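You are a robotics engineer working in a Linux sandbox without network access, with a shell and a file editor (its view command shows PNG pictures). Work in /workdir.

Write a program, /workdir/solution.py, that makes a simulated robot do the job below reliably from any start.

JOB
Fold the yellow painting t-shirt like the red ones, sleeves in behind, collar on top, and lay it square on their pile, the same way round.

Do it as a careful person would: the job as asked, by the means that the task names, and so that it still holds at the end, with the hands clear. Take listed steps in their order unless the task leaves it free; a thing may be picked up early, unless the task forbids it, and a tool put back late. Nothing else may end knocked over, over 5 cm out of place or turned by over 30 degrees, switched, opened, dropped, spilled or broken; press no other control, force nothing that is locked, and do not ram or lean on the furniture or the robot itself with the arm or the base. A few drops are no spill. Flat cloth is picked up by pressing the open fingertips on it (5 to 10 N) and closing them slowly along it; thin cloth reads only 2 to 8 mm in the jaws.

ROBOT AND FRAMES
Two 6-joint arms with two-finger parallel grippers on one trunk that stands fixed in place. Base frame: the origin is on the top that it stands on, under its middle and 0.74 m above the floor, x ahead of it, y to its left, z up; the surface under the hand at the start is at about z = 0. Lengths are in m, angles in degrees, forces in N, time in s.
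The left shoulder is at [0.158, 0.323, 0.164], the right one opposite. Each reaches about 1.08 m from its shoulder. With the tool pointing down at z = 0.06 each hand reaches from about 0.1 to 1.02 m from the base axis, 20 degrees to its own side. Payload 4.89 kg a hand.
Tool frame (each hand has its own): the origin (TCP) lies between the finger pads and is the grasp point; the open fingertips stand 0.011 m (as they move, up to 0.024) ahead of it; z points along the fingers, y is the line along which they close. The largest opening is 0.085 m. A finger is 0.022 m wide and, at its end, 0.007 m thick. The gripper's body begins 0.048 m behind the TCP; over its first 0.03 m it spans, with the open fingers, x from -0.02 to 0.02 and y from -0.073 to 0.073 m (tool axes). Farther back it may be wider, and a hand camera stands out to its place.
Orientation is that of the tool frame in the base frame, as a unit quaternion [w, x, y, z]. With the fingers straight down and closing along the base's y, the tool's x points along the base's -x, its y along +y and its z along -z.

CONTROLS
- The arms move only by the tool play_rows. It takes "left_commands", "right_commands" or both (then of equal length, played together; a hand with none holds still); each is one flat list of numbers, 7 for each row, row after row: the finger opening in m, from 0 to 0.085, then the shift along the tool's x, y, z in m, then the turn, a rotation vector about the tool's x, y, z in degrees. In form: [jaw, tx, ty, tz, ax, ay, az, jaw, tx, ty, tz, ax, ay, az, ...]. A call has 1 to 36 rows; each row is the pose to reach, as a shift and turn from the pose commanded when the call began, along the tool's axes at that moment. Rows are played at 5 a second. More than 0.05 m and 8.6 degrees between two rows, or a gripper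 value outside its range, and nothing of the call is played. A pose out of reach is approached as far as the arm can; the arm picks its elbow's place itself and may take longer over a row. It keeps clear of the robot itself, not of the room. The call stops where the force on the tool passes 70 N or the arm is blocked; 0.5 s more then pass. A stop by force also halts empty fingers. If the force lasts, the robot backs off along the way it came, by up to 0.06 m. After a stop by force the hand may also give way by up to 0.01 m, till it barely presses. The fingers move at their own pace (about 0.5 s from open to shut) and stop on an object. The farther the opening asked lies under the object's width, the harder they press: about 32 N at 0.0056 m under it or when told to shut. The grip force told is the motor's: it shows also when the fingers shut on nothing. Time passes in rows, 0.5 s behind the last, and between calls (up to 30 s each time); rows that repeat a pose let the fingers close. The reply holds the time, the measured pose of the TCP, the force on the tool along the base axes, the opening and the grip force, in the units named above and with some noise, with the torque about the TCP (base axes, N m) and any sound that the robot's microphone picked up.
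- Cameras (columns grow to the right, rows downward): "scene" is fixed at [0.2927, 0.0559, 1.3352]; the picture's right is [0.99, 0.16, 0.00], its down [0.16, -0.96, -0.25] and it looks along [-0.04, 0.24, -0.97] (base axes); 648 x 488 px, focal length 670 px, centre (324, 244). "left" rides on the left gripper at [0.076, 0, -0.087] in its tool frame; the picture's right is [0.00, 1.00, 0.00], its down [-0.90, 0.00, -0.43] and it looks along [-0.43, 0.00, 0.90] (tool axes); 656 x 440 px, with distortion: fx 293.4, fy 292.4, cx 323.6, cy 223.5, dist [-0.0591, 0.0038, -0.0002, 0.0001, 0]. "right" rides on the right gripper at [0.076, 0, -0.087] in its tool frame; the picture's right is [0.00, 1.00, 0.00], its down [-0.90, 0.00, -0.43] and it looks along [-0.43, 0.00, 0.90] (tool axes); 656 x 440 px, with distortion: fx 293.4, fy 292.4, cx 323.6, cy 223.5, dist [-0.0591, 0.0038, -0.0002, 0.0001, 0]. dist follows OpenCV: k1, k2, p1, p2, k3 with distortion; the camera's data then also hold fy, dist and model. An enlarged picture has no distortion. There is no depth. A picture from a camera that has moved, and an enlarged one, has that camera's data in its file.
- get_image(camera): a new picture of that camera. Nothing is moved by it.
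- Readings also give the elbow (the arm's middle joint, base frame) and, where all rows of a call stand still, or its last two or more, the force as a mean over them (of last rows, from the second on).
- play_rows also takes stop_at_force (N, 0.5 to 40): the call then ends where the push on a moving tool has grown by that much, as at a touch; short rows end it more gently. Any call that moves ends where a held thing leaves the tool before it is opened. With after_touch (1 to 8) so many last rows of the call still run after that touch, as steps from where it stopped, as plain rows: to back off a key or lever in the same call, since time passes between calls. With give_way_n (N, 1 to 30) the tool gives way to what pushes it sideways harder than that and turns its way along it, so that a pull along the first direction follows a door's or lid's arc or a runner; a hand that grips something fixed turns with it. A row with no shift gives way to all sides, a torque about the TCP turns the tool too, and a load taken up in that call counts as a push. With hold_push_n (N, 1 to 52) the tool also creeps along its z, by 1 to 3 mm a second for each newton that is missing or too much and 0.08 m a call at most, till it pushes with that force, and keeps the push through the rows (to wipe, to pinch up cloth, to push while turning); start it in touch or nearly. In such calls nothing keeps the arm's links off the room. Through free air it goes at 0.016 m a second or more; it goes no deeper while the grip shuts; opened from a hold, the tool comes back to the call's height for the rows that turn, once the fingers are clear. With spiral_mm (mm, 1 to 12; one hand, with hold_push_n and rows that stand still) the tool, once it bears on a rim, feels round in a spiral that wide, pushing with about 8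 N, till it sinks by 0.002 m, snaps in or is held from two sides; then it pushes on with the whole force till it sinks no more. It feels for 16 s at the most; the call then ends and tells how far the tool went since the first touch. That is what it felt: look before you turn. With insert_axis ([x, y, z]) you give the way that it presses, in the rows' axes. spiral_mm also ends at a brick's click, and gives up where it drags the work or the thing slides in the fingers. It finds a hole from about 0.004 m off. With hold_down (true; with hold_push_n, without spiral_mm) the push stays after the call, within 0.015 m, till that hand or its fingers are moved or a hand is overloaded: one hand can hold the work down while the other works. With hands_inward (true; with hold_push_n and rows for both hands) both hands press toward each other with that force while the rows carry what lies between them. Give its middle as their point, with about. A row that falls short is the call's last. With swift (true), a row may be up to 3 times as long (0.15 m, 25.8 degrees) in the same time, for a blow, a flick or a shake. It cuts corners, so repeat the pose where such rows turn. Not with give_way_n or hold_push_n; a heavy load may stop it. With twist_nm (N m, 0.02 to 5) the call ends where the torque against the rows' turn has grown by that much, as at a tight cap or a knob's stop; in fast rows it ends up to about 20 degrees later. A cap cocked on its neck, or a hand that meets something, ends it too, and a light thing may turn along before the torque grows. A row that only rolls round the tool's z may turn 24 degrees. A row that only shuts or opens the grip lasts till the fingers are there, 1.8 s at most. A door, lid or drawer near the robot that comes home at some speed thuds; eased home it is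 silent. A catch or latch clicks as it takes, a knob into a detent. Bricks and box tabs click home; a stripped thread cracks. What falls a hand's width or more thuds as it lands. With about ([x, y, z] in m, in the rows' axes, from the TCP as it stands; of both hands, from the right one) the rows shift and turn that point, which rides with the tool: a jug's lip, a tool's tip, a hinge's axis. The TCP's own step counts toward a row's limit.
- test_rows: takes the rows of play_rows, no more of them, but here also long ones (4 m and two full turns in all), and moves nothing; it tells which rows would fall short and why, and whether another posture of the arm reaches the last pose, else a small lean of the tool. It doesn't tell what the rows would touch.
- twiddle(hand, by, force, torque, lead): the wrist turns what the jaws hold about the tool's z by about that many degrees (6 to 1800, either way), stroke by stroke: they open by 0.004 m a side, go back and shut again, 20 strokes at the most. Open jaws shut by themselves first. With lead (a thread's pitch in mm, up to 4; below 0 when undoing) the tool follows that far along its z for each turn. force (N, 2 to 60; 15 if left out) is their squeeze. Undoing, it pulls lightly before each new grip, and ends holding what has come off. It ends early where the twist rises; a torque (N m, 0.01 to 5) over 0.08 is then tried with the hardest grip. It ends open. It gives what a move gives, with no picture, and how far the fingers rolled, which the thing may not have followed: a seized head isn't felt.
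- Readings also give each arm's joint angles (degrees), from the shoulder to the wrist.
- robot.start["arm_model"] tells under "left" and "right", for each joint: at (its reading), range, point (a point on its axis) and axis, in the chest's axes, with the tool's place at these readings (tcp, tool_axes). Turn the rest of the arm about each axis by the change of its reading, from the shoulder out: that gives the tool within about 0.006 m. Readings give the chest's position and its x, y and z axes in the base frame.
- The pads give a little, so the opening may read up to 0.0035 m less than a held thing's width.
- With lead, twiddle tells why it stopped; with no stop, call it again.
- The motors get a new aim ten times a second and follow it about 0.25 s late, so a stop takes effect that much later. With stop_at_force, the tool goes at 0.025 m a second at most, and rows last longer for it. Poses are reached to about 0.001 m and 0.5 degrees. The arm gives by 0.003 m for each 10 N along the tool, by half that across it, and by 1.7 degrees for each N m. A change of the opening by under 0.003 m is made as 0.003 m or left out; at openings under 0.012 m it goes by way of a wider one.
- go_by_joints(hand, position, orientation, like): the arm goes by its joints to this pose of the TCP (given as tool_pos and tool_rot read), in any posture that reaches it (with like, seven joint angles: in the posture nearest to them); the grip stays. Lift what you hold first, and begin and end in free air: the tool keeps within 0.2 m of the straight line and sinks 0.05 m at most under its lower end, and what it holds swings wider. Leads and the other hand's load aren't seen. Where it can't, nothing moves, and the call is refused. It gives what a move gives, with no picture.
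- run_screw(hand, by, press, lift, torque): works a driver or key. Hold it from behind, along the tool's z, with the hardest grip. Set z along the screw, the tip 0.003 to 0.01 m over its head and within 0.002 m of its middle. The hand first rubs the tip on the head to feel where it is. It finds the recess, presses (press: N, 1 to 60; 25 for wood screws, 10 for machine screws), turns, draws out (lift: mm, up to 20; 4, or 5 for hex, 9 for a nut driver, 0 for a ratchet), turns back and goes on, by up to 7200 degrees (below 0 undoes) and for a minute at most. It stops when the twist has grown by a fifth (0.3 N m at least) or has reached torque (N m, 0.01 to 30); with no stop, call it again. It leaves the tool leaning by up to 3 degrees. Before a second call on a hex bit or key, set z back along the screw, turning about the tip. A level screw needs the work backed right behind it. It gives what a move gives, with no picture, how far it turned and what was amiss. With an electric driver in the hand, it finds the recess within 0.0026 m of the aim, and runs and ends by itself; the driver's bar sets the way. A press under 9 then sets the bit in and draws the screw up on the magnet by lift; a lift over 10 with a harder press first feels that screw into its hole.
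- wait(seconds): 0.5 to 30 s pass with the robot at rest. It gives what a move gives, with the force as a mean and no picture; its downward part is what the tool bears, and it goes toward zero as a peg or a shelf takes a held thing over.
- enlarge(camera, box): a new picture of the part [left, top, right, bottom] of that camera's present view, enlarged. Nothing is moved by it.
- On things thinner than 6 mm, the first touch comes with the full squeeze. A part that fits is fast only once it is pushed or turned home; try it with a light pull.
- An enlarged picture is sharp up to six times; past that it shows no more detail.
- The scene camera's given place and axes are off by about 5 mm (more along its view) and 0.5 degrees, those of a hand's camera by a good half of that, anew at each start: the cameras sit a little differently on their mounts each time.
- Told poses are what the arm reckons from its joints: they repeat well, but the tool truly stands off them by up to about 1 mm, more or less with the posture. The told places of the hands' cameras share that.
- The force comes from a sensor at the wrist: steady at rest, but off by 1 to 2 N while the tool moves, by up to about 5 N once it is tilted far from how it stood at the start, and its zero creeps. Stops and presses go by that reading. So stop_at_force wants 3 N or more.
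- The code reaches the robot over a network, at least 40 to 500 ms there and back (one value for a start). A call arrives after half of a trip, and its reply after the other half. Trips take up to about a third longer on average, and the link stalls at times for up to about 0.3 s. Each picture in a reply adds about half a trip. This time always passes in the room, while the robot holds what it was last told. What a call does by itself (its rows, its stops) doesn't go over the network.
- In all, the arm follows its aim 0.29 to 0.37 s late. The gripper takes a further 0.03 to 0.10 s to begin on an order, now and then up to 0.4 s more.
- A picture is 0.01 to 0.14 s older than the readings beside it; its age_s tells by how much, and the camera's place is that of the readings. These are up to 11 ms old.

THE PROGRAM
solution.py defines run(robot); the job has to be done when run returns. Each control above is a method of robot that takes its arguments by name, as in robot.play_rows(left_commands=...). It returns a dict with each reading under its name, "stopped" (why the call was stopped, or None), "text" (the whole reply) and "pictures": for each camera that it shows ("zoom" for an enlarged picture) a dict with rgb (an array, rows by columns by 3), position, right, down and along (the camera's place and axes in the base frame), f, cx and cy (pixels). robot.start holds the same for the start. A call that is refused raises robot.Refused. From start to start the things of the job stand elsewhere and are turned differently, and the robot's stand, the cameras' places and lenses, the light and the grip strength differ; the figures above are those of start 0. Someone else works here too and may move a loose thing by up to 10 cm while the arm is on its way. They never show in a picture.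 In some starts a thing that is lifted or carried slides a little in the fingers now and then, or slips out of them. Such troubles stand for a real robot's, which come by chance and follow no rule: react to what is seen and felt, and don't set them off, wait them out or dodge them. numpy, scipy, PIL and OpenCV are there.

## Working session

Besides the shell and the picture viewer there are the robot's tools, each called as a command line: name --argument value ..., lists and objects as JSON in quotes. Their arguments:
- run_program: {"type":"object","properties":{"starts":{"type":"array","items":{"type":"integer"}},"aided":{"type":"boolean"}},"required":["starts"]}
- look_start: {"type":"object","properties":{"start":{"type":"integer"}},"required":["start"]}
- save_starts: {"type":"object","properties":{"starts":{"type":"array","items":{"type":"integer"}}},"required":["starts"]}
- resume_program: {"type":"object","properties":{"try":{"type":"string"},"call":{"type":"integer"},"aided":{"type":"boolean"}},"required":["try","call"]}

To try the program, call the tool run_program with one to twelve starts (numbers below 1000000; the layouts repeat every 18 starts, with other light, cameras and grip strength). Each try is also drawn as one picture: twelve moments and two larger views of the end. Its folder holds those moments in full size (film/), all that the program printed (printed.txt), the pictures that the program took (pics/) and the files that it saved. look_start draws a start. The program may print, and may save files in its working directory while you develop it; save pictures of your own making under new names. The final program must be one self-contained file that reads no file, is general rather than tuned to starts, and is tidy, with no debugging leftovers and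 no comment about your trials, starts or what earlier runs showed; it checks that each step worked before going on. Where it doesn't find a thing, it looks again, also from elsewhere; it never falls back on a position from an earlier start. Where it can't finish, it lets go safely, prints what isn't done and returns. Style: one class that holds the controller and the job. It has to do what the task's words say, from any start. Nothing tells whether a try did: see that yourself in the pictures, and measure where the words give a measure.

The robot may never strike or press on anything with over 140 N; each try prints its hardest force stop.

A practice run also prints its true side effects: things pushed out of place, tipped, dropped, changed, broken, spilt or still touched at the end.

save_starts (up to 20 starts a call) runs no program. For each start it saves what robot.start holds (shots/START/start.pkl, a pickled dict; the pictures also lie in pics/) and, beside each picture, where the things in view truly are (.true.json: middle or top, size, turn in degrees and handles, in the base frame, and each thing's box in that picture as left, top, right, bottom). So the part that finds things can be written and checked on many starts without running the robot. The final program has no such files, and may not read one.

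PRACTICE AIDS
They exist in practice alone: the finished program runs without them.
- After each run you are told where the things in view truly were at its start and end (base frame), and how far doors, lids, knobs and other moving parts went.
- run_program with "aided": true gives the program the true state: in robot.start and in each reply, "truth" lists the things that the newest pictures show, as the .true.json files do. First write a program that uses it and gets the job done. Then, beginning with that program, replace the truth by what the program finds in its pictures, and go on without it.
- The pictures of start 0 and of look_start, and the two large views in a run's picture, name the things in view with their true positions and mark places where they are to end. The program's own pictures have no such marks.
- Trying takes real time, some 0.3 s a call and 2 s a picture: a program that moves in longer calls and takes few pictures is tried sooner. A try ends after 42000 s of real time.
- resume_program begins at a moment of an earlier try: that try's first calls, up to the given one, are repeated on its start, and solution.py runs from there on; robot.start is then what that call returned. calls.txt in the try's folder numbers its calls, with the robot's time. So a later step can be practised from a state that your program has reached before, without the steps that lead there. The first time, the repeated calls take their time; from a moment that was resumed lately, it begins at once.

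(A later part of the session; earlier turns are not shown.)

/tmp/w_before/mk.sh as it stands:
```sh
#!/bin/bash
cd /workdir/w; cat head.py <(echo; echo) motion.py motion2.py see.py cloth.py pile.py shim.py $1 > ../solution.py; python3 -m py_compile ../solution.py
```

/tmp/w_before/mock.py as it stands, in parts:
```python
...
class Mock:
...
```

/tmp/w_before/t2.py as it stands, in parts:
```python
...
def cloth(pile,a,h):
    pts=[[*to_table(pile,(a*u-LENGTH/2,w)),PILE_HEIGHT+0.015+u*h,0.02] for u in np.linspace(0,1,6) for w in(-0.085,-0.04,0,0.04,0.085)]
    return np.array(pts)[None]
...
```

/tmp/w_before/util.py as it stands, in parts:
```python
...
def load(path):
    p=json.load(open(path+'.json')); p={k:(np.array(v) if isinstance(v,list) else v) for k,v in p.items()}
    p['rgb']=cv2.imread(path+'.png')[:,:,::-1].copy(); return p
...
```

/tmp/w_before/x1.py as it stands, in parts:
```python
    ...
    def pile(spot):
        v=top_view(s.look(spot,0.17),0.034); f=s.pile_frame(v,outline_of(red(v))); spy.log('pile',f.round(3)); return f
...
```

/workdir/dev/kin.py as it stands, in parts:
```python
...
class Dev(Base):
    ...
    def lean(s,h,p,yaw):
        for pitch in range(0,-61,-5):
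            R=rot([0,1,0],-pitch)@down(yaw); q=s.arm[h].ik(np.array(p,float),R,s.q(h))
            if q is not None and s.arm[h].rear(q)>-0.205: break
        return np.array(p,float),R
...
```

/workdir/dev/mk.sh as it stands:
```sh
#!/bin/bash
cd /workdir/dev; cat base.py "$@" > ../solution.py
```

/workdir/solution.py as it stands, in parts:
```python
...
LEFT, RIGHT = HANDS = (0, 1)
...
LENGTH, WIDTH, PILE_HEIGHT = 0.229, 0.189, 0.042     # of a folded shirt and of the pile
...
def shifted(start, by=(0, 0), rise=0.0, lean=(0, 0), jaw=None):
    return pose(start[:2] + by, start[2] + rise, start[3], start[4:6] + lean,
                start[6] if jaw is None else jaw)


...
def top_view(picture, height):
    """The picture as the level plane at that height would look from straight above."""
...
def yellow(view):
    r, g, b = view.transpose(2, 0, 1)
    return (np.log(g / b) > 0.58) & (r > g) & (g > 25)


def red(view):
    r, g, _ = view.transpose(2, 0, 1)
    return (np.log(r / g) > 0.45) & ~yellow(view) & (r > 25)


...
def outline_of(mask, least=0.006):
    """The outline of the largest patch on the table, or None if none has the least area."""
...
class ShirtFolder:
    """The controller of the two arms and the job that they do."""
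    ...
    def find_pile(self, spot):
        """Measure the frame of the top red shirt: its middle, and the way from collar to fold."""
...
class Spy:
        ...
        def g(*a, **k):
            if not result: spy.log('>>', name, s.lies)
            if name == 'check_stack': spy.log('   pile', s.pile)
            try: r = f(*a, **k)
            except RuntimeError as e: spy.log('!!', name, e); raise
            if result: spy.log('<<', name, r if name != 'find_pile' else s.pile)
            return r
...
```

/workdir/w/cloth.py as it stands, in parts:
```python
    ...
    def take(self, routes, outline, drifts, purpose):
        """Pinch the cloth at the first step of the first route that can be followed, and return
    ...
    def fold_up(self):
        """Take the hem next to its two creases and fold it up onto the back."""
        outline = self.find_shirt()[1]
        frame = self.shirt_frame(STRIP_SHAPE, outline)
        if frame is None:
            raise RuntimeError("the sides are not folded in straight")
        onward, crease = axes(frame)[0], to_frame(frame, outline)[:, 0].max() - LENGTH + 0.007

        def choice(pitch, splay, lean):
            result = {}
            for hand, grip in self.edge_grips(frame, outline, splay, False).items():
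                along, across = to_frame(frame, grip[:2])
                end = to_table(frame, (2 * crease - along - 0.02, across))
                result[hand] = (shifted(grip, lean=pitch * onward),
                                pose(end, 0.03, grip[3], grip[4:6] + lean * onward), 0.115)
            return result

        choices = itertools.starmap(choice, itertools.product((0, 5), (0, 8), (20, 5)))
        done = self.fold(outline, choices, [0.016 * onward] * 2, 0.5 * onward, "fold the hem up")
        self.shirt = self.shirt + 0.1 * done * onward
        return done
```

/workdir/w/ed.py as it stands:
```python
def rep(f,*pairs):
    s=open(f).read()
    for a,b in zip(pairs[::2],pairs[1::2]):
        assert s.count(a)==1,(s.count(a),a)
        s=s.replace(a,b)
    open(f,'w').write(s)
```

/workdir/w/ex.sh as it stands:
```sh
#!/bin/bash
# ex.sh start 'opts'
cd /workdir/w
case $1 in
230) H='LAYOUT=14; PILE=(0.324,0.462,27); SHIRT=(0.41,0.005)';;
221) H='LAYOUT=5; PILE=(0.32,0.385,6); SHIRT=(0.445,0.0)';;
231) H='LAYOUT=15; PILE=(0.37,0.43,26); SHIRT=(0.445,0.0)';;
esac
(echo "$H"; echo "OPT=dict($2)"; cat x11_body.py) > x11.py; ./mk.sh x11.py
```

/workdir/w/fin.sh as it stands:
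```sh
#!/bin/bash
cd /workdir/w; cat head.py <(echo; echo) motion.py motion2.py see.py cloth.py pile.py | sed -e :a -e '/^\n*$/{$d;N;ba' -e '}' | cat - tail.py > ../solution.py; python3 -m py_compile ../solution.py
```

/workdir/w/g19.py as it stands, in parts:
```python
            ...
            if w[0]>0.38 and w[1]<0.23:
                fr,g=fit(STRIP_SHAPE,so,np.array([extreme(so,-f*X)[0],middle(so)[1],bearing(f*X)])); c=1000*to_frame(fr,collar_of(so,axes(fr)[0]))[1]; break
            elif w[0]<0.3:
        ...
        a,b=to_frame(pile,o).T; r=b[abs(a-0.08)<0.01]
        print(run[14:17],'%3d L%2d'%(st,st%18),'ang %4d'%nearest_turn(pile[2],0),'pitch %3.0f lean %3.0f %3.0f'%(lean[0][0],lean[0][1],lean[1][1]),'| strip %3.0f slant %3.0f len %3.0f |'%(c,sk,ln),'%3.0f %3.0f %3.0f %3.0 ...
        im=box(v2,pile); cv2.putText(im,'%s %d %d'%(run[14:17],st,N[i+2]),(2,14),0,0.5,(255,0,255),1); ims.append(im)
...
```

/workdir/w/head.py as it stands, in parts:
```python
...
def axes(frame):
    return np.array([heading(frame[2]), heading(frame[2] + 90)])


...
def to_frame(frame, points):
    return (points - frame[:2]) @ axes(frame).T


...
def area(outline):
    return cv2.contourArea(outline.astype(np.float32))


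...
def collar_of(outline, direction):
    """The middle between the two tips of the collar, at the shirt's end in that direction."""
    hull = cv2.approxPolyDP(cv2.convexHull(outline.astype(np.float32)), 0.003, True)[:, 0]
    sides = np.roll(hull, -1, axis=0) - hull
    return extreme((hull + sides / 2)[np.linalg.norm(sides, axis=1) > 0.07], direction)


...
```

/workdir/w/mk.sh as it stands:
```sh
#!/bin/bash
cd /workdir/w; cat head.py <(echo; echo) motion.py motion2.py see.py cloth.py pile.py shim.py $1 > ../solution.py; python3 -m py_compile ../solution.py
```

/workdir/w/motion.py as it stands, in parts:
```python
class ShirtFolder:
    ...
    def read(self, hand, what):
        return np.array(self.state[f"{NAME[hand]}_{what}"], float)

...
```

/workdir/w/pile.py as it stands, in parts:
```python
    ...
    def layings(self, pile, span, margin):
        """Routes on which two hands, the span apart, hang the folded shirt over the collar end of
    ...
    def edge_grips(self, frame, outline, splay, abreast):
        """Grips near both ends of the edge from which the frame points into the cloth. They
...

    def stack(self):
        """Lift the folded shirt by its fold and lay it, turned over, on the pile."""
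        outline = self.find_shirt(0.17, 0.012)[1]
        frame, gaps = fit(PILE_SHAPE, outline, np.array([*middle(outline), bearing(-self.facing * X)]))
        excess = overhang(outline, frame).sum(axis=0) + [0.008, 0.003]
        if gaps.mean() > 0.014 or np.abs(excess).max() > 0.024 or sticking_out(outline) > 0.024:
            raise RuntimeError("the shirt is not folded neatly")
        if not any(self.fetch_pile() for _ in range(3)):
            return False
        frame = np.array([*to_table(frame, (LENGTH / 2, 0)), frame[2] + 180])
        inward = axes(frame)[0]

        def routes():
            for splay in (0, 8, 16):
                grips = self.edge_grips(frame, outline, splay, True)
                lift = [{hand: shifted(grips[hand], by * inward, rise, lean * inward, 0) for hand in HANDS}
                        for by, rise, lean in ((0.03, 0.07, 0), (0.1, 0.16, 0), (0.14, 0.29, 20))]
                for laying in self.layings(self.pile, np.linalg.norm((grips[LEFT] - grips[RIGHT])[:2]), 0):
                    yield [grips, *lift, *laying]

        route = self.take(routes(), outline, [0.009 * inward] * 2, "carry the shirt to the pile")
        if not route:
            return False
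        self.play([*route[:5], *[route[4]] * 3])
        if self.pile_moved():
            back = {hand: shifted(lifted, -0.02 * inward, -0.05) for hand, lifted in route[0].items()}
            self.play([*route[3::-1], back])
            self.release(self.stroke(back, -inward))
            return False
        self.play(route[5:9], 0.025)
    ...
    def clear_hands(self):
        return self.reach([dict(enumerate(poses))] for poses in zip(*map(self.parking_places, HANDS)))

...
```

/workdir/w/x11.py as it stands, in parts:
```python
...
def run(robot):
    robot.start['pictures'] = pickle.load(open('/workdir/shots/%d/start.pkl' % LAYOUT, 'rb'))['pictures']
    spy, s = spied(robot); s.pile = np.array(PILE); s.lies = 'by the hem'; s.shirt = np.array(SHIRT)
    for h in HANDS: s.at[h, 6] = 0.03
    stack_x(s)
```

resume_program --try "037_start230" --call 100

```text
start 230: the program ran to its end; ended at 229 s after 21 calls; force stops 0; side effects: none; picture: runs/042_start230/film.png
truly, at the start (base frame, m): painting t-shirt middle [0.158, 0.15, 0.026], its own corners (two of the hem, then the upper outer ends) [[0.139, 0.151, 0.001], [0.189, 0.107, 0.001], [0.222, 0.079, 0.005], [0.072, 0.199, 0.001]], the middle of its top edge [0.195, 0.041, 0.001], 24% lying open; teal box left front ear middle [0.42, 0.622, 0.002], turned to -0.0 degrees (shut 90.0, open 0.0); folded red t-shirt middle [0.324, 0.462, 0.031], turned 117.0 degrees; teal box left side middle [0.332, 0.622, 0.002], turned to 0.0 degrees (shut 90.0, open 0.0); teal box inner wall middle [0.467, 0.745, 0.002], turned to 0.0 degrees (shut 90.0, open 0.0); teal box wall top middle [0.443, 0.745, 0.002], turned to -0.0 degrees (shut 90.0, open 0.0); folded red t-shirt middle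 [0.317, 0.457, 0.01], turned 114.0 degrees; teal box front wall middle [0.418, 0.745, 0.002], turned to -0.0 degrees (shut 90.0, open 0.0); teal box middle [0.332, 0.745, 0.002], turned 90.0 degrees; teal box left back ear middle [0.247, 0.622, 0.002], turned to 0.0 degrees (shut 90.0, open 0.0); teal box back wall middle [0.246, 0.745, 0.002], turned to -0.0 degrees (shut 90.0, open 0.0); teal box right front ear middle [0.42, 0.868, 0.002], turned to -0.0 degrees (shut 90.0, open 0.0); teal box left lid wing middle [0.163, 0.632, 0.002], turned to 0.0 degrees (shut 90.0, open 0.0); teal box right side middle [0.332, 0.868, 0.002], turned to 0.0 degrees (shut 90.0, open 0.0)
truly, at the end (base frame, m): painting t-shirt middle [0.336, 0.461, 0.055], its own corners (two of the hem, then the upper outer ends) [[0.28, 0.372, 0.048], [0.236, 0.477, 0.046], [0.293, 0.404, 0.059], [0.256, 0.469, 0.062]], the middle of its top edge [0.242, 0.4, 0.043], 29% lying open; folded red t-shirt middle [0.324, 0.462, 0.031], turned 117.0 degrees; folded red t-shirt middle [0.317, 0.457, 0.01], turned 114.0 degrees; teal box left front ear middle [0.42, 0.622, 0.002], turned to -0.0 degrees (shut 90.0, open 0.0); teal box left side middle [0.332, 0.622, 0.002], turned to 0.0 degrees (shut 90.0, open 0.0); teal box left back ear middle [0.247, 0.622, 0.002], turned to 0.0 degrees (shut 90.0, open 0.0); teal box left lid wing middle [0.163, 0.632, 0.002], turned to 0.0 degrees (shut 90.0, open 0.0); teal box front wall middle [0.418, 0.745, 0.002], turned to -0.0 degrees (shut 90.0, open 0.0); teal box middle [0.332, 0.745, 0.002], turned 90.0 degrees; teal box wall top middle [0.443, 0.745, 0.002], turned to -0.0 degrees (shut 90.0, open 0.0); teal box inner wall middle [0.467, 0.745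, 0.002], turned to 0.0 degrees (shut 90.0, open 0.0); teal box back wall middle [0.246, 0.745, 0.002], turned to -0.0 degrees (shut 90.0, open 0.0)
truly, parts that move: teal box left front ear turns from 90 (shut) to 0 (open) degrees: -0 at the start, -0 to -0 on the way, -0 at the end; teal box left side turns from 90 (shut) to 0 (open) degrees: 0 at the start, 0 to 0 on the way, 0 at the end; teal box inner wall turns from 90 (shut) to 0 (open) degrees: 0 at the start, 0 to 0 on the way, 0 at the end; teal box wall top turns from 90 (shut) to 0 (open) degrees: -0 at the start, -0 to -0 on the way, -0 at the end; teal box front wall turns from 90 (shut) to 0 (open) degrees: -0 at the start, -0 to -0 on the way, -0 at the end; teal box left back ear turns from 90 (shut) to 0 (open) degrees: 0 at the start, 0 to 0 on the way, 0 at the end; teal box back wall turns from 90 (shut) to 0 (open) degrees: -0 at the start, -0 to -0 on the way, -0 at the end; teal box right front ear turns from 90 (shut) to 0 (open) degrees: -0 at the start, -0 to -0 on the way, -0 at the end
{0: array([  0.319,   0.048,   0.   , -85.775,   1.842, -24.932,   0.047]), 1: array([  0.326,  -0.055,   0.   ,  94.225,   2.284, -30.916,   0.047])}
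{0: array([  0.192,   0.449,   0.277, -62.722,  26.025,  -6.832,   0.   ]), 1: array([  0.239,   0.357,   0.277, 117.278,  35.192, -24.608,   0.   ])}
{'share': 1, 'splay': (-10, -7, -4, 0), 'wide': -0.012} [-5.  8. 12.  6.] fill 0.82 collar -17 79/82 80/90 95/100 90/106
```

```bash
cd /workdir/w; ./ex.sh 230 'share=1,splay=(-10,-7,-4,0),deep=0.007,jaw=0.061'
```

```text
(no output)
```

resume_program --try "037_start230" --call 100

```text
start 230: the program ran to its end; ended at 228 s after 21 calls; force stops 0; side effects: none; picture: runs/043_start230/film.png
truly, at the start (base frame, m): painting t-shirt middle [0.158, 0.15, 0.026], its own corners (two of the hem, then the upper outer ends) [[0.139, 0.151, 0.001], [0.189, 0.107, 0.001], [0.222, 0.079, 0.005], [0.072, 0.199, 0.001]], the middle of its top edge [0.195, 0.041, 0.001], 24% lying open; teal box left front ear middle [0.42, 0.622, 0.002], turned to -0.0 degrees (shut 90.0, open 0.0); folded red t-shirt middle [0.324, 0.462, 0.031], turned 117.0 degrees; teal box left side middle [0.332, 0.622, 0.002], turned to 0.0 degrees (shut 90.0, open 0.0); teal box inner wall middle [0.467, 0.745, 0.002], turned to 0.0 degrees (shut 90.0, open 0.0); teal box wall top middle [0.443, 0.745, 0.002], turned to -0.0 degrees (shut 90.0, open 0.0); folded red t-shirt middle [0.317, 0.457, 0.01], turned 114.0 degrees; teal box front wall middle [0.418, 0.745, 0.002], turned to -0.0 degrees (shut 90.0, open 0.0); teal box middle [0.332, 0.745, 0.002], turned 90.0 degrees; teal box left back ear middle [0.247, 0.622, 0.002], turned to 0.0 degrees (shut 90.0, open 0.0); teal box back wall middle [0.246, 0.745, 0.002], turned to -0.0 degrees (shut 90.0, open 0.0); teal box right front ear middle [0.42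, 0.868, 0.002], turned to -0.0 degrees (shut 90.0, open 0.0); teal box left lid wing middle [0.163, 0.632, 0.002], turned to 0.0 degrees (shut 90.0, open 0.0); teal box right side middle [0.332, 0.868, 0.002], turned to 0.0 degrees (shut 90.0, open 0.0)
truly, at the end (base frame, m): painting t-shirt middle [0.351, 0.47, 0.056], its own corners (two of the hem, then the upper outer ends) [[0.29, 0.395, 0.05], [0.264, 0.464, 0.05], [0.294, 0.427, 0.06], [0.292, 0.51, 0.06]], the middle of its top edge [0.266, 0.39, 0.043], 27% lying open; folded red t-shirt middle [0.324, 0.462, 0.031], turned 117.0 degrees; folded red t-shirt middle [0.317, 0.457, 0.01], turned 114.0 degrees; teal box left front ear middle [0.42, 0.622, 0.002], turned to -0.0 degrees (shut 90.0, open 0.0); teal box left side middle [0.332, 0.622, 0.002], turned to 0.0 degrees (shut 90.0, open 0.0); teal box left back ear middle [0.247, 0.622, 0.002], turned to 0.0 degrees (shut 90.0, open 0.0); teal box left lid wing middle [0.163, 0.632, 0.002], turned to 0.0 degrees (shut 90.0, open 0.0); teal box front wall middle [0.418, 0.745, 0.002], turned to -0.0 degrees (shut 90.0, open 0.0); teal box middle [0.332, 0.745, 0.002], turned 90.0 degrees; teal box wall top middle [0.443, 0.745, 0.002], turned to -0.0 degrees (shut 90.0, open 0.0); teal box inner wall middle [0.467, 0.745, 0.002], turned to 0.0 degrees (shut 90.0, open 0.0); teal box back wall middle [0.246, 0.745, 0.002], turned to -0.0 degrees (shut 90.0, open 0.0)
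truly, parts that move: teal box left front ear turns from 90 (shut) to 0 (open) degrees: -0 at the start, -0 to -0 on the way, -0 at the end; teal box left side turns from 90 (shut) to 0 (open) degrees: 0 at the start, 0 to 0 on the way, 0 at the end; teal box inner wall turns from 90 (shut) to 0 (open) degrees: 0 at the start, 0 to 0 on the way, 0 at the end; teal box wall top turns from 90 (shut) to 0 (open) degrees: -0 at the start, -0 to -0 on the way, -0 at the end; teal box front wall turns from 90 (shut) to 0 (open) degrees: -0 at the start, -0 to -0 on the way, -0 at the end; teal box left back ear turns from 90 (shut) to 0 (open) degrees: 0 at the start, 0 to 0 on the way, 0 at the end; teal box back wall turns from 90 (shut) to 0 (open) degrees: -0 at the start, -0 to -0 on the way, -0 at the end; teal box right front ear turns from 90 (shut) to 0 (open) degrees: -0 at the start, -0 to -0 on the way, -0 at the end
{0: array([  0.325,   0.061,   0.   , -85.806,   2.048, -27.925,   0.061]), 1: array([  0.334,  -0.066,   0.   ,  94.194,   2.048, -27.925,   0.061])}
{0: array([  0.187,   0.461,   0.277, -62.996,  25.992,  -6.956,   0.   ]), 1: array([  0.245,   0.347,   0.277, 117.004,  35.074, -24.776,   0.   ])}
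{'share': 1, 'splay': (-10, -7, -4, 0), 'deep': 0.007, 'jaw': 0.061} [-15.  21.  10.  -3.] fill 0.85 collar -35 82/83 86/91 91/101 76/99
```

```bash
cd /workdir/w; python - <<'E'
s=open('g19.py').read()
s=s.replace("c=1000*to_frame(fr,collar_of(so,axes(fr)[0]))[1]; break","c=1000*to_frame(fr,collar_of(so,axes(fr)[0]))[1]; a,b=to_frame(fr,so).T; W=[1000*np.ptp(b[abs(a-l)<0.006]) for l in (0.03,0.2,0.36)]; break")
s=s.replace("        print(run[14:17],","        rr=cv2.minAreaRect(o.astype(np.float32)); D.append([*W,abs(lean[0][1]+lean[1][1])/2,f,lean[0][0],ln,1000*np.ptp(r),1000*min(rr[1]),100*area(o)/rr[1][0]/rr[1][1],500*(sides[1,0]-sides[0,0])])\n        0 and print(run[14:17],")
s=s.replace("ims=[]\n","ims=[]; D=[]\n",1)
s+='''
D=np.array(D); print(len(D),'hem mid top lean facing pitch len | foldw maxw fill along'); print(D.mean(0).round(1)); print(D.std(0).round(1))
A=np.c_[D[:,:7]-D[:,:7].mean(0),np.ones(len(D))]
for k in range(7,11):
    c,*_=np.linalg.lstsq(A,D[:,k],rcond=None); r=(A@c-D[:,k]).std(); print(c.round(2),'+-',(r*np.sqrt(np.diag(np.linalg.inv(A.T@A)))).round(2),'res %.1f'%r)
'''
open('g20.py','w').write(s)
E
python g20.py 033 034 036 037
```

```text
51 hem mid top lean facing pitch len | foldw maxw fill along
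[166.1 165.6 163.6  15.2   0.6  30.2 216.5 168.5 193.1  87.3   3.9]
[ 5.4  5.1  5.7 10.8  0.8 10.8  5.   5.3  9.3  2.2  8.2]
[  0.11   0.47   0.23   0.02   1.2   -0.     0.13 168.49] +- [0.12 0.18 0.15 0.05 0.64 0.05 0.1  0.45] res 3.2
[  0.36   0.     0.71   0.44   1.63   0.01  -0.14 193.08] +- [0.21 0.34 0.28 0.09 1.18 0.09 0.18 0.82] res 5.9
[-0.07  0.18 -0.13 -0.08 -0.07  0.    0.04 87.34] +- [0.07 0.11 0.09 0.03 0.37 0.03 0.06 0.26] res 1.8
[-0.28  0.25  0.08 -0.13  0.52 -0.35 -1.11  3.95] +- [0.2  0.33 0.27 0.09 1.13 0.08 0.17 0.79] res 5.7
```

```bash
cd /workdir/w; python - <<'E'
from ed import rep
rep('pile.py','''        inward = axes(frame)[0]

        def routes():
            for splay in (0, 8, 16):
                grips = self.edge_grips(frame, outline, splay, True)
                lift = [{hand: shifted(grips[hand], by * inward, rise, lean * inward, 0) for hand in HANDS}
                        for by, rise, lean in ((0.03, 0.07, 0), (0.1, 0.16, 0), (0.14, 0.29, 20))]
                for laying in self.layings(self.pile, np.linalg.norm((grips[LEFT] - grips[RIGHT])[:2]), 0):
                    yield [grips, *lift, *laying]

        route = self.take(routes(), outline, [0.009 * inward] * 2, "carry the shirt to the pile")
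''','''        inward = axes(frame)[0]
        route = self.take(self.carries(frame, outline), outline, [0.009 * inward] * 2, "stack the shirt")
''','''    def stack(self):
''','''    def carries(self, frame, outline):
        """Routes that take the shirt by its fold and lay it on the pile. Where they can, the hands
        grip with the sideways lean that the laying needs, so that they do not twist the cloth."""
        inward, across = axes(frame)
        for splay, share in ((0, 1), (5, 1), (0, 0), (8, 0), (16, 0)):
            upright = self.edge_grips(frame, outline, splay, True)
            for laying in self.layings(self.pile, np.linalg.norm((upright[LEFT] - upright[RIGHT])[:2]), 0):
                aside = share * (laying[0][LEFT] + laying[0][RIGHT])[4:6] @ axes(self.pile)[1] / 2
                grips = {hand: shifted(grip, lean=aside * across) for hand, grip in upright.items()}
                lift = [{hand: shifted(grips[hand], by * inward, rise, lean * inward, 0) for hand in HANDS}
                        for by, rise, lean in ((0.03, 0.07, 0), (0.1, 0.16, 0), (0.14, 0.29, 20))]
                yield [grips, *lift, *laying]

    def stack(self):
''')
rep('cloth.py','- LENGTH + 0.007','- LENGTH + 0.005')
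E
./fin.sh; awk 'length>110' ../solution.py; cat > t22.py <<'E'
# stack() on the mock with the pictures of run 037
from h1 import *
from mock import Mock
import time,json
np.set_printoptions(suppress=True,precision=3,linewidth=200)
for run in sorted(glob.glob('/workdir/runs/037*')):
    st=int(run.split('start')[1]); s=ShirtFolder(Mock(st%18,[]))
    P=sorted(p[:-4] for p in glob.glob(run+'/pics/*t.png'))[2:]; N=[int(p.split('/')[-1].split('_')[0]) for p in P]; J=[json.load(open(p+'.json')) for p in P]
    I=[i for i in range(len(P)-2) if N[i+1]-N[i]<=2 and 'left' in P[i] and 'right' in P[i+1]]
    i=I[-1]; k=max(k for k in range(i-2) if J[k]['position'][2]>0.395 and abs(J[k]['position'][1])<0.2)
    vr=top_view(load(P[i-2]),0.034); vy=top_view(load(P[k]),0.012); s.clear_hands()
    s.find=lambda c,*a:(vr,outline_of(red(vr))) if c is red else (vy,outline_of(yellow(vy))); s.find_pile(None); s.still_there=lambda *a:True
    pinch=s.pinch; s.pinch=lambda g,d:(print(st,*[p[4:6] for p in g.values()],end=' '),pinch(g,d))[1]; t=time.time()
    print(s.stack(),'%.1fs'%(time.time()-t))
E
python t22.py; cp ../solution.py old/final_v4.py
```

```text
216 [  0.304 -12.496] [  0.304 -12.496] True 0.2s
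219 [ 0. -0.] [ 0. -0.] True 0.2s
220 [ -0.028 -12.5  ] [ -0.028 -12.5  ] True 0.2s
221 [  0.67  -27.992] [  0.67  -27.992] True 0.2s
222 [  0.466 -27.996] [  0.466 -27.996] True 0.2s
223 [-0.431 12.493] [-0.431 12.493] True 0.2s
226 [  0.041 -12.5  ] [  0.041 -12.5  ] True 0.2s
227 [-1.07 27.98] [-1.07 27.98] True 0.2s
228 [-0.  0.] [-0.  0.] True 0.2s
229 [  0.299 -27.998] [  0.299 -27.998] True 0.2s
230 [  1.913 -27.935] [  1.913 -27.935] True 0.2s
231 [  0.195 -12.498] [  0.195 -12.498] True 0.2s
```

run_program --starts '[235,236,239,240,241,242,243,245,247,248,250,251]'

```text
start 235: the program ran to its end; ended at 245 s after 127 calls; force stops 0; side effects: none; picture: runs/044_start235/film.png
truly, at the start (base frame, m): painting t-shirt middle [0.223, 0.215, 0.026], its own corners (two of the hem, then the upper outer ends) [[0.209, 0.227, 0.001], [0.222, 0.161, 0.001], [0.231, 0.12, 0.005], [0.185, 0.306, 0.001]], the middle of its top edge [0.186, 0.106, 0.001], 24% lying open; folded red t-shirt middle [0.325, 0.494, 0.031], turned 61.0 degrees; folded red t-shirt middle [0.316, 0.491, 0.01], turned 58.0 degrees; teal box left front ear middle [0.42, 0.672, 0.002], turned to -0.0 degrees (shut 90.0, open 0.0); teal box left side middle [0.332, 0.672, 0.002], turned to 0.0 degrees (shut 90.0, open 0.0); teal box left back ear middle [0.247, 0.672, 0.002], turned to 0.0 degrees (shut 90.0, open 0.0); teal box front wall middle [0.417, 0.795, 0.002], turned to -0.0 degrees (shut 90.0, open 0.0); teal box wall top middle [0.442, 0.795, 0.002], turned to -0.0 degrees (shut 90.0, open 0.0); teal box inner wall middle [0.467, 0.795, 0.002], turned to 0.0 degrees (shut 90.0, open 0.0); teal box middle [0.332, 0.795, 0.002], turned 90.0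 degrees; teal box back wall middle [0.246, 0.795, 0.002], turned to -0.0 degrees (shut 90.0, open 0.0)
truly, at the end (base frame, m): painting t-shirt middle [0.331, 0.485, 0.056], its own corners (two of the hem, then the upper outer ends) [[0.223, 0.497, 0.046], [0.277, 0.568, 0.045], [0.268, 0.455, 0.063], [0.344, 0.525, 0.062]], the middle of its top edge [0.228, 0.537, 0.043], 26% lying open; folded red t-shirt middle [0.325, 0.494, 0.031], turned 61.0 degrees; teal box left front ear middle [0.42, 0.672, 0.002], turned to -0.0 degrees (shut 90.0, open 0.0); teal box left side middle [0.332, 0.672, 0.002], turned to 0.0 degrees (shut 90.0, open 0.0); teal box left back ear middle [0.247, 0.672, 0.002], turned to 0.0 degrees (shut 90.0, open 0.0); teal box left lid wing middle [0.163, 0.682, 0.002], turned to 0.0 degrees (shut 90.0, open 0.0); teal box front wall middle [0.417, 0.795, 0.002], turned to -0.0 degrees (shut 90.0, open 0.0); teal box wall top middle [0.442, 0.795, 0.002], turned to -0.0 degrees (shut 90.0, open 0.0); teal box inner wall middle [0.467, 0.795, 0.002], turned to 0.0 degrees (shut 90.0, open 0.0); teal box middle [0.332, 0.795, 0.002], turned 90.0 degrees
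truly, parts that move: teal box left front ear turns from 90 (shut) to 0 (open) degrees: -0 at the start, -0 to -0 on the way, -0 at the end; teal box left side turns from 90 (shut) to 0 (open) degrees: 0 at the start, 0 to 0 on the way, 0 at the end; teal box left back ear turns from 90 (shut) to 0 (open) degrees: 0 at the start, 0 to 0 on the way, 0 at the end; teal box front wall turns from 90 (shut) to 0 (open) degrees: -0 at the start, -0 to -0 on the way, -0 at the end; teal box wall top turns from 90 (shut) to 0 (open) degrees: -0 at the start, -0 to -0 on the way, -0 at the end; teal box inner wall turns from 90 (shut) to 0 (open) degrees: 0 at the start, 0 to 0 on the way, 0 at the end; teal box back wall turns from 90 (shut) to 0 (open) degrees: -0 at the start, -0 to -0 on the way, -0 at the end; teal box left lid wing turns from 90 (shut) to 0 (open) degrees: 0 at the start, 0 to 0 on the way, 0 at the end

start 236: the program ran to its end; ended at 258 s after 126 calls; force stops 0; side effects: none; picture: runs/044_start236/film.png
truly, at the start (base frame, m): painting t-shirt middle [0.33, 0.189, 0.026], its own corners (two of the hem, then the upper outer ends) [[0.316, 0.202, 0.001], [0.325, 0.135, 0.001], [0.33, 0.094, 0.005], [0.298, 0.282, 0.001]], the middle of its top edge [0.285, 0.083, 0.001], 24% lying open; teal box left front ear middle [0.47, 0.672, 0.002], turned to -0.0 degrees (shut 90.0, open 0.0); folded red t-shirt middle [0.321, 0.476, 0.031], turned 113.0 degrees; teal box left side middle [0.382, 0.672, 0.002], turned to 0.0 degrees (shut 90.0, open 0.0); folded red t-shirt middle [0.314, 0.469, 0.01], turned 111.0 degrees; teal box left back ear middle [0.297, 0.672, 0.002], turned to 0.0 degrees (shut 90.0, open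 0.0); teal box front wall middle [0.468, 0.795, 0.002], turned to -0.0 degrees (shut 90.0, open 0.0); teal box wall top middle [0.493, 0.795, 0.002], turned to -0.0 degrees (shut 90.0, open 0.0); teal box inner wall middle [0.517, 0.795, 0.002], turned to 0.0 degrees (shut 90.0, open 0.0); teal box middle [0.382, 0.795, 0.002], turned 90.0 degrees; teal box left lid wing middle [0.213, 0.682, 0.002], turned to 0.0 degrees (shut 90.0, open 0.0); teal box back wall middle [0.296, 0.795, 0.002], turned to -0.0 degrees (shut 90.0, open 0.0)
truly, at the end (base frame, m): painting t-shirt middle [0.33, 0.475, 0.056], its own corners (two of the hem, then the upper outer ends) [[0.264, 0.409, 0.043], [0.248, 0.496, 0.043], [0.319, 0.398, 0.068], [0.303, 0.488, 0.047]], the middle of its top edge [0.227, 0.424, 0.043], 26% lying open; folded red t-shirt middle [0.322, 0.476, 0.031], turned 113.0 degrees; folded red t-shirt middle [0.314, 0.469, 0.01], turned 111.0 degrees; teal box left side middle [0.382, 0.672, 0.002], turned to 0.0 degrees (shut 90.0, open 0.0); teal box left front ear middle [0.47, 0.672, 0.002], turned to -0.0 degrees (shut 90.0, open 0.0); teal box left back ear middle [0.297, 0.672, 0.002], turned to 0.0 degrees (shut 90.0, open 0.0); teal box left lid wing middle [0.213, 0.682, 0.002], turned to 0.0 degrees (shut 90.0, open 0.0); teal box middle [0.382, 0.795, 0.002], turned 90.0 degrees; teal box front wall middle [0.468, 0.795, 0.002], turned to -0.0 degrees (shut 90.0, open 0.0); teal box wall top middle [0.493, 0.795, 0.002], turned to -0.0 degrees (shut 90.0, open 0.0); teal box inner wall middle [0.517, 0.795, 0.002], turned to 0.0 degrees (shut 90.0, open 0.0)
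truly, parts that move: teal box left front ear turns from 90 (shut) to 0 (open) degrees: -0 at the start, -0 to -0 on the way, -0 at the end; teal box left side turns from 90 (shut) to 0 (open) degrees: 0 at the start, 0 to 0 on the way, 0 at the end; teal box left back ear turns from 90 (shut) to 0 (open) degrees: 0 at the start, 0 to 0 on the way, 0 at the end; teal box front wall turns from 90 (shut) to 0 (open) degrees: -0 at the start, -0 to -0 on the way, -0 at the end; teal box wall top turns from 90 (shut) to 0 (open) degrees: -0 at the start, -0 to -0 on the way, -0 at the end; teal box inner wall turns from 90 (shut) to 0 (open) degrees: 0 at the start, 0 to 0 on the way, 0 at the end; teal box left lid wing turns from 90 (shut) to 0 (open) degrees: 0 at the start, 0 to 0 on the way, 0 at the end; teal box back wall turns from 90 (shut) to 0 (open) degrees: -0 at the start, -0 to -0 on the way, -0 at the end

start 239: the program ran to its end; ended at 728 s after 370 calls; force stops 0; side effects: none; picture: runs/044_start239/film.png
truly, at the start (base frame, m): painting t-shirt middle [0.312, 0.192, 0.026], its own corners (two of the hem, then the upper outer ends) [[0.293, 0.194, 0.001], [0.34, 0.146, 0.001], [0.37, 0.117, 0.005], [0.23, 0.247, 0.001]], the middle of its top edge [0.341, 0.08, 0.001], 24% lying open; folded red t-shirt middle [0.292, 0.461, 0.031], turned 93.0 degrees; folded red t-shirt middle [0.282, 0.456, 0.01], turned 90.0 degrees; teal box left side middle [0.382, 0.672, 0.002], turned to 0.0 degrees (shut 90.0, open 0.0); teal box left front ear middle [0.47, 0.672, 0.002], turned to -0.0 degrees (shut 90.0, open 0.0); teal box left back ear middle [0.297, 0.672, 0.002], turned to 0.0 degrees (shut 90.0, open 0.0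); teal box left lid wing middle [0.213, 0.682, 0.002], turned to 0.0 degrees (shut 90.0, open 0.0); teal box front wall middle [0.468, 0.795, 0.002], turned to -0.0 degrees (shut 90.0, open 0.0); teal box middle [0.382, 0.795, 0.002], turned 90.0 degrees; teal box wall top middle [0.493, 0.795, 0.002], turned to -0.0 degrees (shut 90.0, open 0.0); teal box inner wall middle [0.517, 0.795, 0.002], turned to 0.0 degrees (shut 90.0, open 0.0); teal box back wall middle [0.296, 0.795, 0.002], turned to -0.0 degrees (shut 90.0, open 0.0); teal box lid middle [0.216, 0.795, 0.002], turned to -0.0 degrees (shut 90.0, open 0.0)
truly, at the end (base frame, m): painting t-shirt middle [0.295, 0.47, 0.055], its own corners (two of the hem, then the upper outer ends) [[0.222, 0.411, 0.049], [0.217, 0.488, 0.055], [0.246, 0.425, 0.068], [0.245, 0.504, 0.059]], the middle of its top edge [0.178, 0.457, 0.043], 28% lying open; folded red t-shirt middle [0.287, 0.469, 0.031], turned 98.0 degrees; folded red t-shirt middle [0.275, 0.458, 0.01], turned 97.0 degrees; teal box left side middle [0.382, 0.672, 0.002], turned to 0.0 degrees (shut 90.0, open 0.0); teal box left front ear middle [0.47, 0.672, 0.002], turned to -0.0 degrees (shut 90.0, open 0.0); teal box left back ear middle [0.297, 0.672, 0.002], turned to 0.0 degrees (shut 90.0, open 0.0); teal box left lid wing middle [0.213, 0.682, 0.002], turned to 0.0 degrees (shut 90.0, open 0.0); teal box middle [0.382, 0.795, 0.002], turned 90.0 degrees; teal box front wall middle [0.468, 0.795, 0.002], turned to -0.0 degrees (shut 90.0, open 0.0); teal box wall top middle [0.493, 0.795, 0.002], turned to -0.0 degrees (shut 90.0, open 0.0); teal box inner wall middle [0.517, 0.795, 0.002], turned to 0.0 degrees (shut 90.0, open 0.0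)
truly, parts that move: teal box left side turns from 90 (shut) to 0 (open) degrees: 0 at the start, 0 to 0 on the way, 0 at the end; teal box left front ear turns from 90 (shut) to 0 (open) degrees: -0 at the start, -0 to -0 on the way, -0 at the end; teal box left back ear turns from 90 (shut) to 0 (open) degrees: 0 at the start, 0 to 0 on the way, 0 at the end; teal box left lid wing turns from 90 (shut) to 0 (open) degrees: 0 at the start, 0 to 0 on the way, 0 at the end; teal box front wall turns from 90 (shut) to 0 (open) degrees: -0 at the start, -0 to -0 on the way, -0 at the end; teal box wall top turns from 90 (shut) to 0 (open) degrees: -0 at the start, -0 to -0 on the way, -0 at the end; teal box inner wall turns from 90 (shut) to 0 (open) degrees: 0 at the start, 0 to 0 on the way, 0 at the end; teal box back wall turns from 90 (shut) to 0 (open) degrees: -0 at the start, -0 to -0 on the way, -0 at the end
The shirt does not lie square on the pile.

start 240: the program ran to its end; ended at 225 s after 126 calls; force stops 0; side effects: none; picture: runs/044_start240/film.png
truly, at the start (base frame, m): painting t-shirt middle [0.236, 0.192, 0.026], its own corners (two of the hem, then the upper outer ends) [[0.218, 0.2, 0.001], [0.249, 0.141, 0.001], [0.269, 0.103, 0.005], [0.174, 0.27, 0.001]], the middle of its top edge [0.229, 0.078, 0.001], 24% lying open; folded red t-shirt middle [0.297, 0.518, 0.031], turned 111.0 degrees; folded red t-shirt middle [0.289, 0.51, 0.01], turned 109.0 degrees; teal box left side middle [0.382, 0.672, 0.002], turned to 0.0 degrees (shut 90.0, open 0.0); teal box left back ear middle [0.297, 0.672, 0.002], turned to 0.0 degrees (shut 90.0, open 0.0); teal box left front ear middle [0.47, 0.672, 0.002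], turned to -0.0 degrees (shut 90.0, open 0.0); teal box left lid wing middle [0.213, 0.682, 0.002], turned to 0.0 degrees (shut 90.0, open 0.0); teal box middle [0.382, 0.795, 0.002], turned 90.0 degrees; teal box back wall middle [0.296, 0.795, 0.002], turned to -0.0 degrees (shut 90.0, open 0.0); teal box front wall middle [0.467, 0.795, 0.002], turned to -0.0 degrees (shut 90.0, open 0.0); teal box wall top middle [0.492, 0.795, 0.002], turned to -0.0 degrees (shut 90.0, open 0.0); teal box inner wall middle [0.517, 0.795, 0.002], turned to 0.0 degrees (shut 90.0, open 0.0); teal box lid middle [0.215, 0.795, 0.002], turned to -0.0 degrees (shut 90.0, open 0.0)
truly, at the end (base frame, m): painting t-shirt middle [0.313, 0.527, 0.054], its own corners (two of the hem, then the upper outer ends) [[0.231, 0.456, 0.046], [0.211, 0.534, 0.049], [0.295, 0.454, 0.06], [0.269, 0.594, 0.046]], the middle of its top edge [0.197, 0.497, 0.043], 27% lying open; folded red t-shirt middle [0.297, 0.518, 0.031], turned 111.0 degrees; folded red t-shirt middle [0.289, 0.51, 0.01], turned 109.0 degrees; teal box left side middle [0.382, 0.672, 0.002], turned to 0.0 degrees (shut 90.0, open 0.0); teal box left front ear middle [0.47, 0.672, 0.002], turned to -0.0 degrees (shut 90.0, open 0.0); teal box left back ear middle [0.297, 0.672, 0.002], turned to 0.0 degrees (shut 90.0, open 0.0); teal box left lid wing middle [0.213, 0.682, 0.002], turned to 0.0 degrees (shut 90.0, open 0.0); teal box middle [0.382, 0.795, 0.002], turned 90.0 degrees; teal box front wall middle [0.467, 0.795, 0.002], turned to -0.0 degrees (shut 90.0, open 0.0); teal box wall top middle [0.492, 0.795, 0.002], turned to -0.0 degrees (shut 90.0, open 0.0); teal box inner wall middle [0.517, 0.795, 0.002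], turned to 0.0 degrees (shut 90.0, open 0.0)
truly, parts that move: teal box left side turns from 90 (shut) to 0 (open) degrees: 0 at the start, 0 to 0 on the way, 0 at the end; teal box left back ear turns from 90 (shut) to 0 (open) degrees: 0 at the start, 0 to 0 on the way, 0 at the end; teal box left front ear turns from 90 (shut) to 0 (open) degrees: -0 at the start, -0 to -0 on the way, -0 at the end; teal box left lid wing turns from 90 (shut) to 0 (open) degrees: 0 at the start, 0 to 0 on the way, 0 at the end; teal box back wall turns from 90 (shut) to 0 (open) degrees: -0 at the start, -0 to -0 on the way, -0 at the end; teal box front wall turns from 90 (shut) to 0 (open) degrees: -0 at the start, -0 to -0 on the way, -0 at the end; teal box wall top turns from 90 (shut) to 0 (open) degrees: -0 at the start, -0 to -0 on the way, -0 at the end; teal box inner wall turns from 90 (shut) to 0 (open) degrees: 0 at the start, 0 to 0 on the way, 0 at the end

start 241: the program ran to its end; ended at 333 s after 186 calls; force stops 0; side effects: none; picture: runs/044_start241/film.png
truly, at the start (base frame, m): painting t-shirt middle [0.275, -0.308, 0.026], its own corners (two of the hem, then the upper outer ends) [[0.293, -0.313, 0.001], [0.256, -0.258, 0.001], [0.233, -0.223, 0.005], [0.345, -0.378, 0.001]], the middle of its top edge [0.269, -0.193, 0.001], 24% lying open; folded red t-shirt middle [0.255, -0.633, 0.031], turned -67.0 degrees; folded red t-shirt middle [0.263, -0.626, 0.01], turned -69.0 degrees; box leaflet middle [0.529, -0.935, 0.133], turned -90.0 degrees; teal box left lid wing middle [0.288, -0.782, 0.002], turned to 0.0 degrees (shut 90.0, open 0.0); teal box lid flap middle [0.361, -0.895, 0.002], turned to 0.0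 degrees (shut 90.0, open 0.0)
truly, at the end (base frame, m): painting t-shirt middle [0.247, -0.622, 0.056], its own corners (two of the hem, then the upper outer ends) [[0.311, -0.537, 0.056], [0.33, -0.644, 0.058], [0.26, -0.639, 0.053], [0.281, -0.657, 0.063]], the middle of its top edge [0.357, -0.592, 0.043], 27% lying open; folded red t-shirt middle [0.262, -0.62, 0.031], turned -77.0 degrees; folded red t-shirt middle [0.26, -0.615, 0.01], turned -73.0 degrees
truly, parts that move: teal box left lid wing turns from 90 (shut) to 0 (open) degrees: 0 at the start, 0 to 0 on the way, 0 at the end; teal box lid flap turns from 90 (shut) to 0 (open) degrees: 0 at the start, 0 to 0 on the way, 0 at the end; teal box lid turns from 90 (shut) to 0 (open) degrees: -0 at the start, -0 to -0 on the way, -0 at the end; teal box left back ear turns from 90 (shut) to 0 (open) degrees: 0 at the start, 0 to 0 on the way, 0 at the end; teal box left side turns from 90 (shut) to 0 (open) degrees: 0 at the start, 0 to 0 on the way, 0 at the end; teal box left front ear turns from 90 (shut) to 0 (open) degrees: -0 at the start, -0 to -0 on the way, -0 at the end; teal box back wall turns from 90 (shut) to 0 (open) degrees: -0 at the start, -0 to -0 on the way, -0 at the end; teal box front wall turns from 90 (shut) to 0 (open) degrees: -0 at the start, -0 to -0 on the way, -0 at the end

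start 242: the program ran to its end; ended at 246 s after 127 calls; force stops 0; side effects: none; picture: runs/044_start242/film.png
truly, at the start (base frame, m): painting t-shirt middle [0.301, 0.173, 0.026], its own corners (two of the hem, then the upper outer ends) [[0.283, 0.178, 0.001], [0.32, 0.123, 0.001], [0.344, 0.088, 0.005], [0.231, 0.242, 0.001]], the middle of its top edge [0.308, 0.058, 0.001], 24% lying open; teal box left front ear middle [0.47, 0.672, 0.002], turned to -0.0 degrees (shut 90.0, open 0.0); teal box left side middle [0.382, 0.672, 0.002], turned to 0.0 degrees (shut 90.0, open 0.0); folded red t-shirt middle [0.392, 0.479, 0.031], turned 92.0 degrees; folded red t-shirt middle [0.382, 0.474, 0.01], turned 89.0 degrees; teal box front wall middle [0.468, 0.795, 0.002], turned to -0.0 degrees (shut 90.0, open 0.0); teal box wall top middle [0.493, 0.795, 0.002], turned to -0.0 degrees (shut 90.0, open 0.0); teal box inner wall middle [0.517, 0.795, 0.002], turned to 0.0 degrees (shut 90.0, open 0.0); teal box left back ear middle [0.297, 0.672, 0.002], turned to 0.0 degrees (shut 90.0, open 0.0); teal box middle [0.382, 0.795, 0.002], turned 90.0 degrees; teal box back wall middle [0.296, 0.795, 0.002], turned to -0.0 degrees (shut 90.0, open 0.0); teal box right front ear middle [0.47, 0.918, 0.002], turned to -0.0 degrees (shut 90.0, open 0.0); teal box lid middle [0.216, 0.795, 0.002], turned to -0.0 degrees (shut 90.0, open 0.0); teal box right side middle [0.382, 0.918, 0.002], turned to 0.0 degrees (shut 90.0, open 0.0); teal box right back ear middle [0.297, 0.918, 0.002], turned to 0.0 degrees (shut 90.0, open 0.0)
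truly, at the end (base frame, m): painting t-shirt middle [0.412, 0.482, 0.056], its own corners (two of the hem, then the upper outer ends) [[0.318, 0.447, 0.051], [0.329, 0.515, 0.049], [0.363, 0.441, 0.06], [0.386, 0.535, 0.063]], the middle of its top edge [0.297, 0.482, 0.043], 26% lying open; folded red t-shirt middle [0.392, 0.479, 0.031], turned 92.0 degrees; folded red t-shirt middle [0.382, 0.474, 0.01], turned 89.0 degrees; teal box left side middle [0.382, 0.672, 0.002], turned to 0.0 degrees (shut 90.0, open 0.0); teal box left front ear middle [0.47, 0.672, 0.002], turned to -0.0 degrees (shut 90.0, open 0.0); teal box left back ear middle [0.297, 0.672, 0.002], turned to 0.0 degrees (shut 90.0, open 0.0); teal box left lid wing middle [0.213, 0.682, 0.002], turned to 0.0 degrees (shut 90.0, open 0.0); teal box middle [0.382, 0.795, 0.002], turned 90.0 degrees; teal box front wall middle [0.468, 0.795, 0.002], turned to -0.0 degrees (shut 90.0, open 0.0); teal box wall top middle [0.493, 0.795, 0.002], turned to -0.0 degrees (shut 90.0, open 0.0); teal box inner wall middle [0.517, 0.795, 0.002], turned to 0.0 degrees (shut 90.0, open 0.0)
truly, parts that move: teal box left front ear turns from 90 (shut) to 0 (open) degrees: -0 at the start, -0 to -0 on the way, -0 at the end; teal box left side turns from 90 (shut) to 0 (open) degrees: 0 at the start, 0 to 0 on the way, 0 at the end; teal box front wall turns from 90 (shut) to 0 (open) degrees: -0 at the start, -0 to -0 on the way, -0 at the end; teal box wall top turns from 90 (shut) to 0 (open) degrees: -0 at the start, -0 to -0 on the way, -0 at the end; teal box inner wall turns from 90 (shut) to 0 (open) degrees: 0 at the start, 0 to 0 on the way, 0 at the end; teal box left back ear turns from 90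 (shut) to 0 (open) degrees: 0 at the start, 0 to 0 on the way, 0 at the end; teal box back wall turns from 90 (shut) to 0 (open) degrees: -0 at the start, -0 to -0 on the way, -0 at the end; teal box right front ear turns from 90 (shut) to 0 (open) degrees: -0 at the start, -0 to -0 on the way, -0 at the end

start 243: the program ran to its end; ended at 241 s after 118 calls; force stops 0; side effects: none; picture: runs/044_start243/film.png
truly, at the start (base frame, m): painting t-shirt middle [0.335, 0.201, 0.026], its own corners (two of the hem, then the upper outer ends) [[0.319, 0.21, 0.001], [0.343, 0.148, 0.001], [0.359, 0.109, 0.005], [0.282, 0.284, 0.001]], the middle of its top edge [0.318, 0.087, 0.001], 24% lying open; folded red t-shirt middle [0.336, 0.504, 0.031], turned 109.0 degrees; folded red t-shirt middle [0.327, 0.494, 0.01], turned 106.0 degrees; teal box left side middle [0.382, 0.672, 0.002], turned to 0.0 degrees (shut 90.0, open 0.0); teal box left front ear middle [0.47, 0.672, 0.002], turned to -0.0 degrees (shut 90.0, open 0.0); teal box left back ear middle [0.297, 0.672, 0.002], turned to 0.0 degrees (shut 90.0, open 0.0); teal box middle [0.382, 0.795, 0.002], turned 90.0 degrees; teal box front wall middle [0.468, 0.795, 0.002], turned to -0.0 degrees (shut 90.0, open 0.0); teal box wall top middle [0.493, 0.795, 0.002], turned to -0.0 degrees (shut 90.0, open 0.0); teal box left lid wing middle [0.213, 0.682, 0.002], turned to 0.0 degrees (shut 90.0, open 0.0); teal box inner wall middle [0.517, 0.795, 0.002], turned to 0.0 degrees (shut 90.0, open 0.0); teal box back wall middle [0.296, 0.795, 0.002], turned to -0.0 degrees (shut 90.0, open 0.0)
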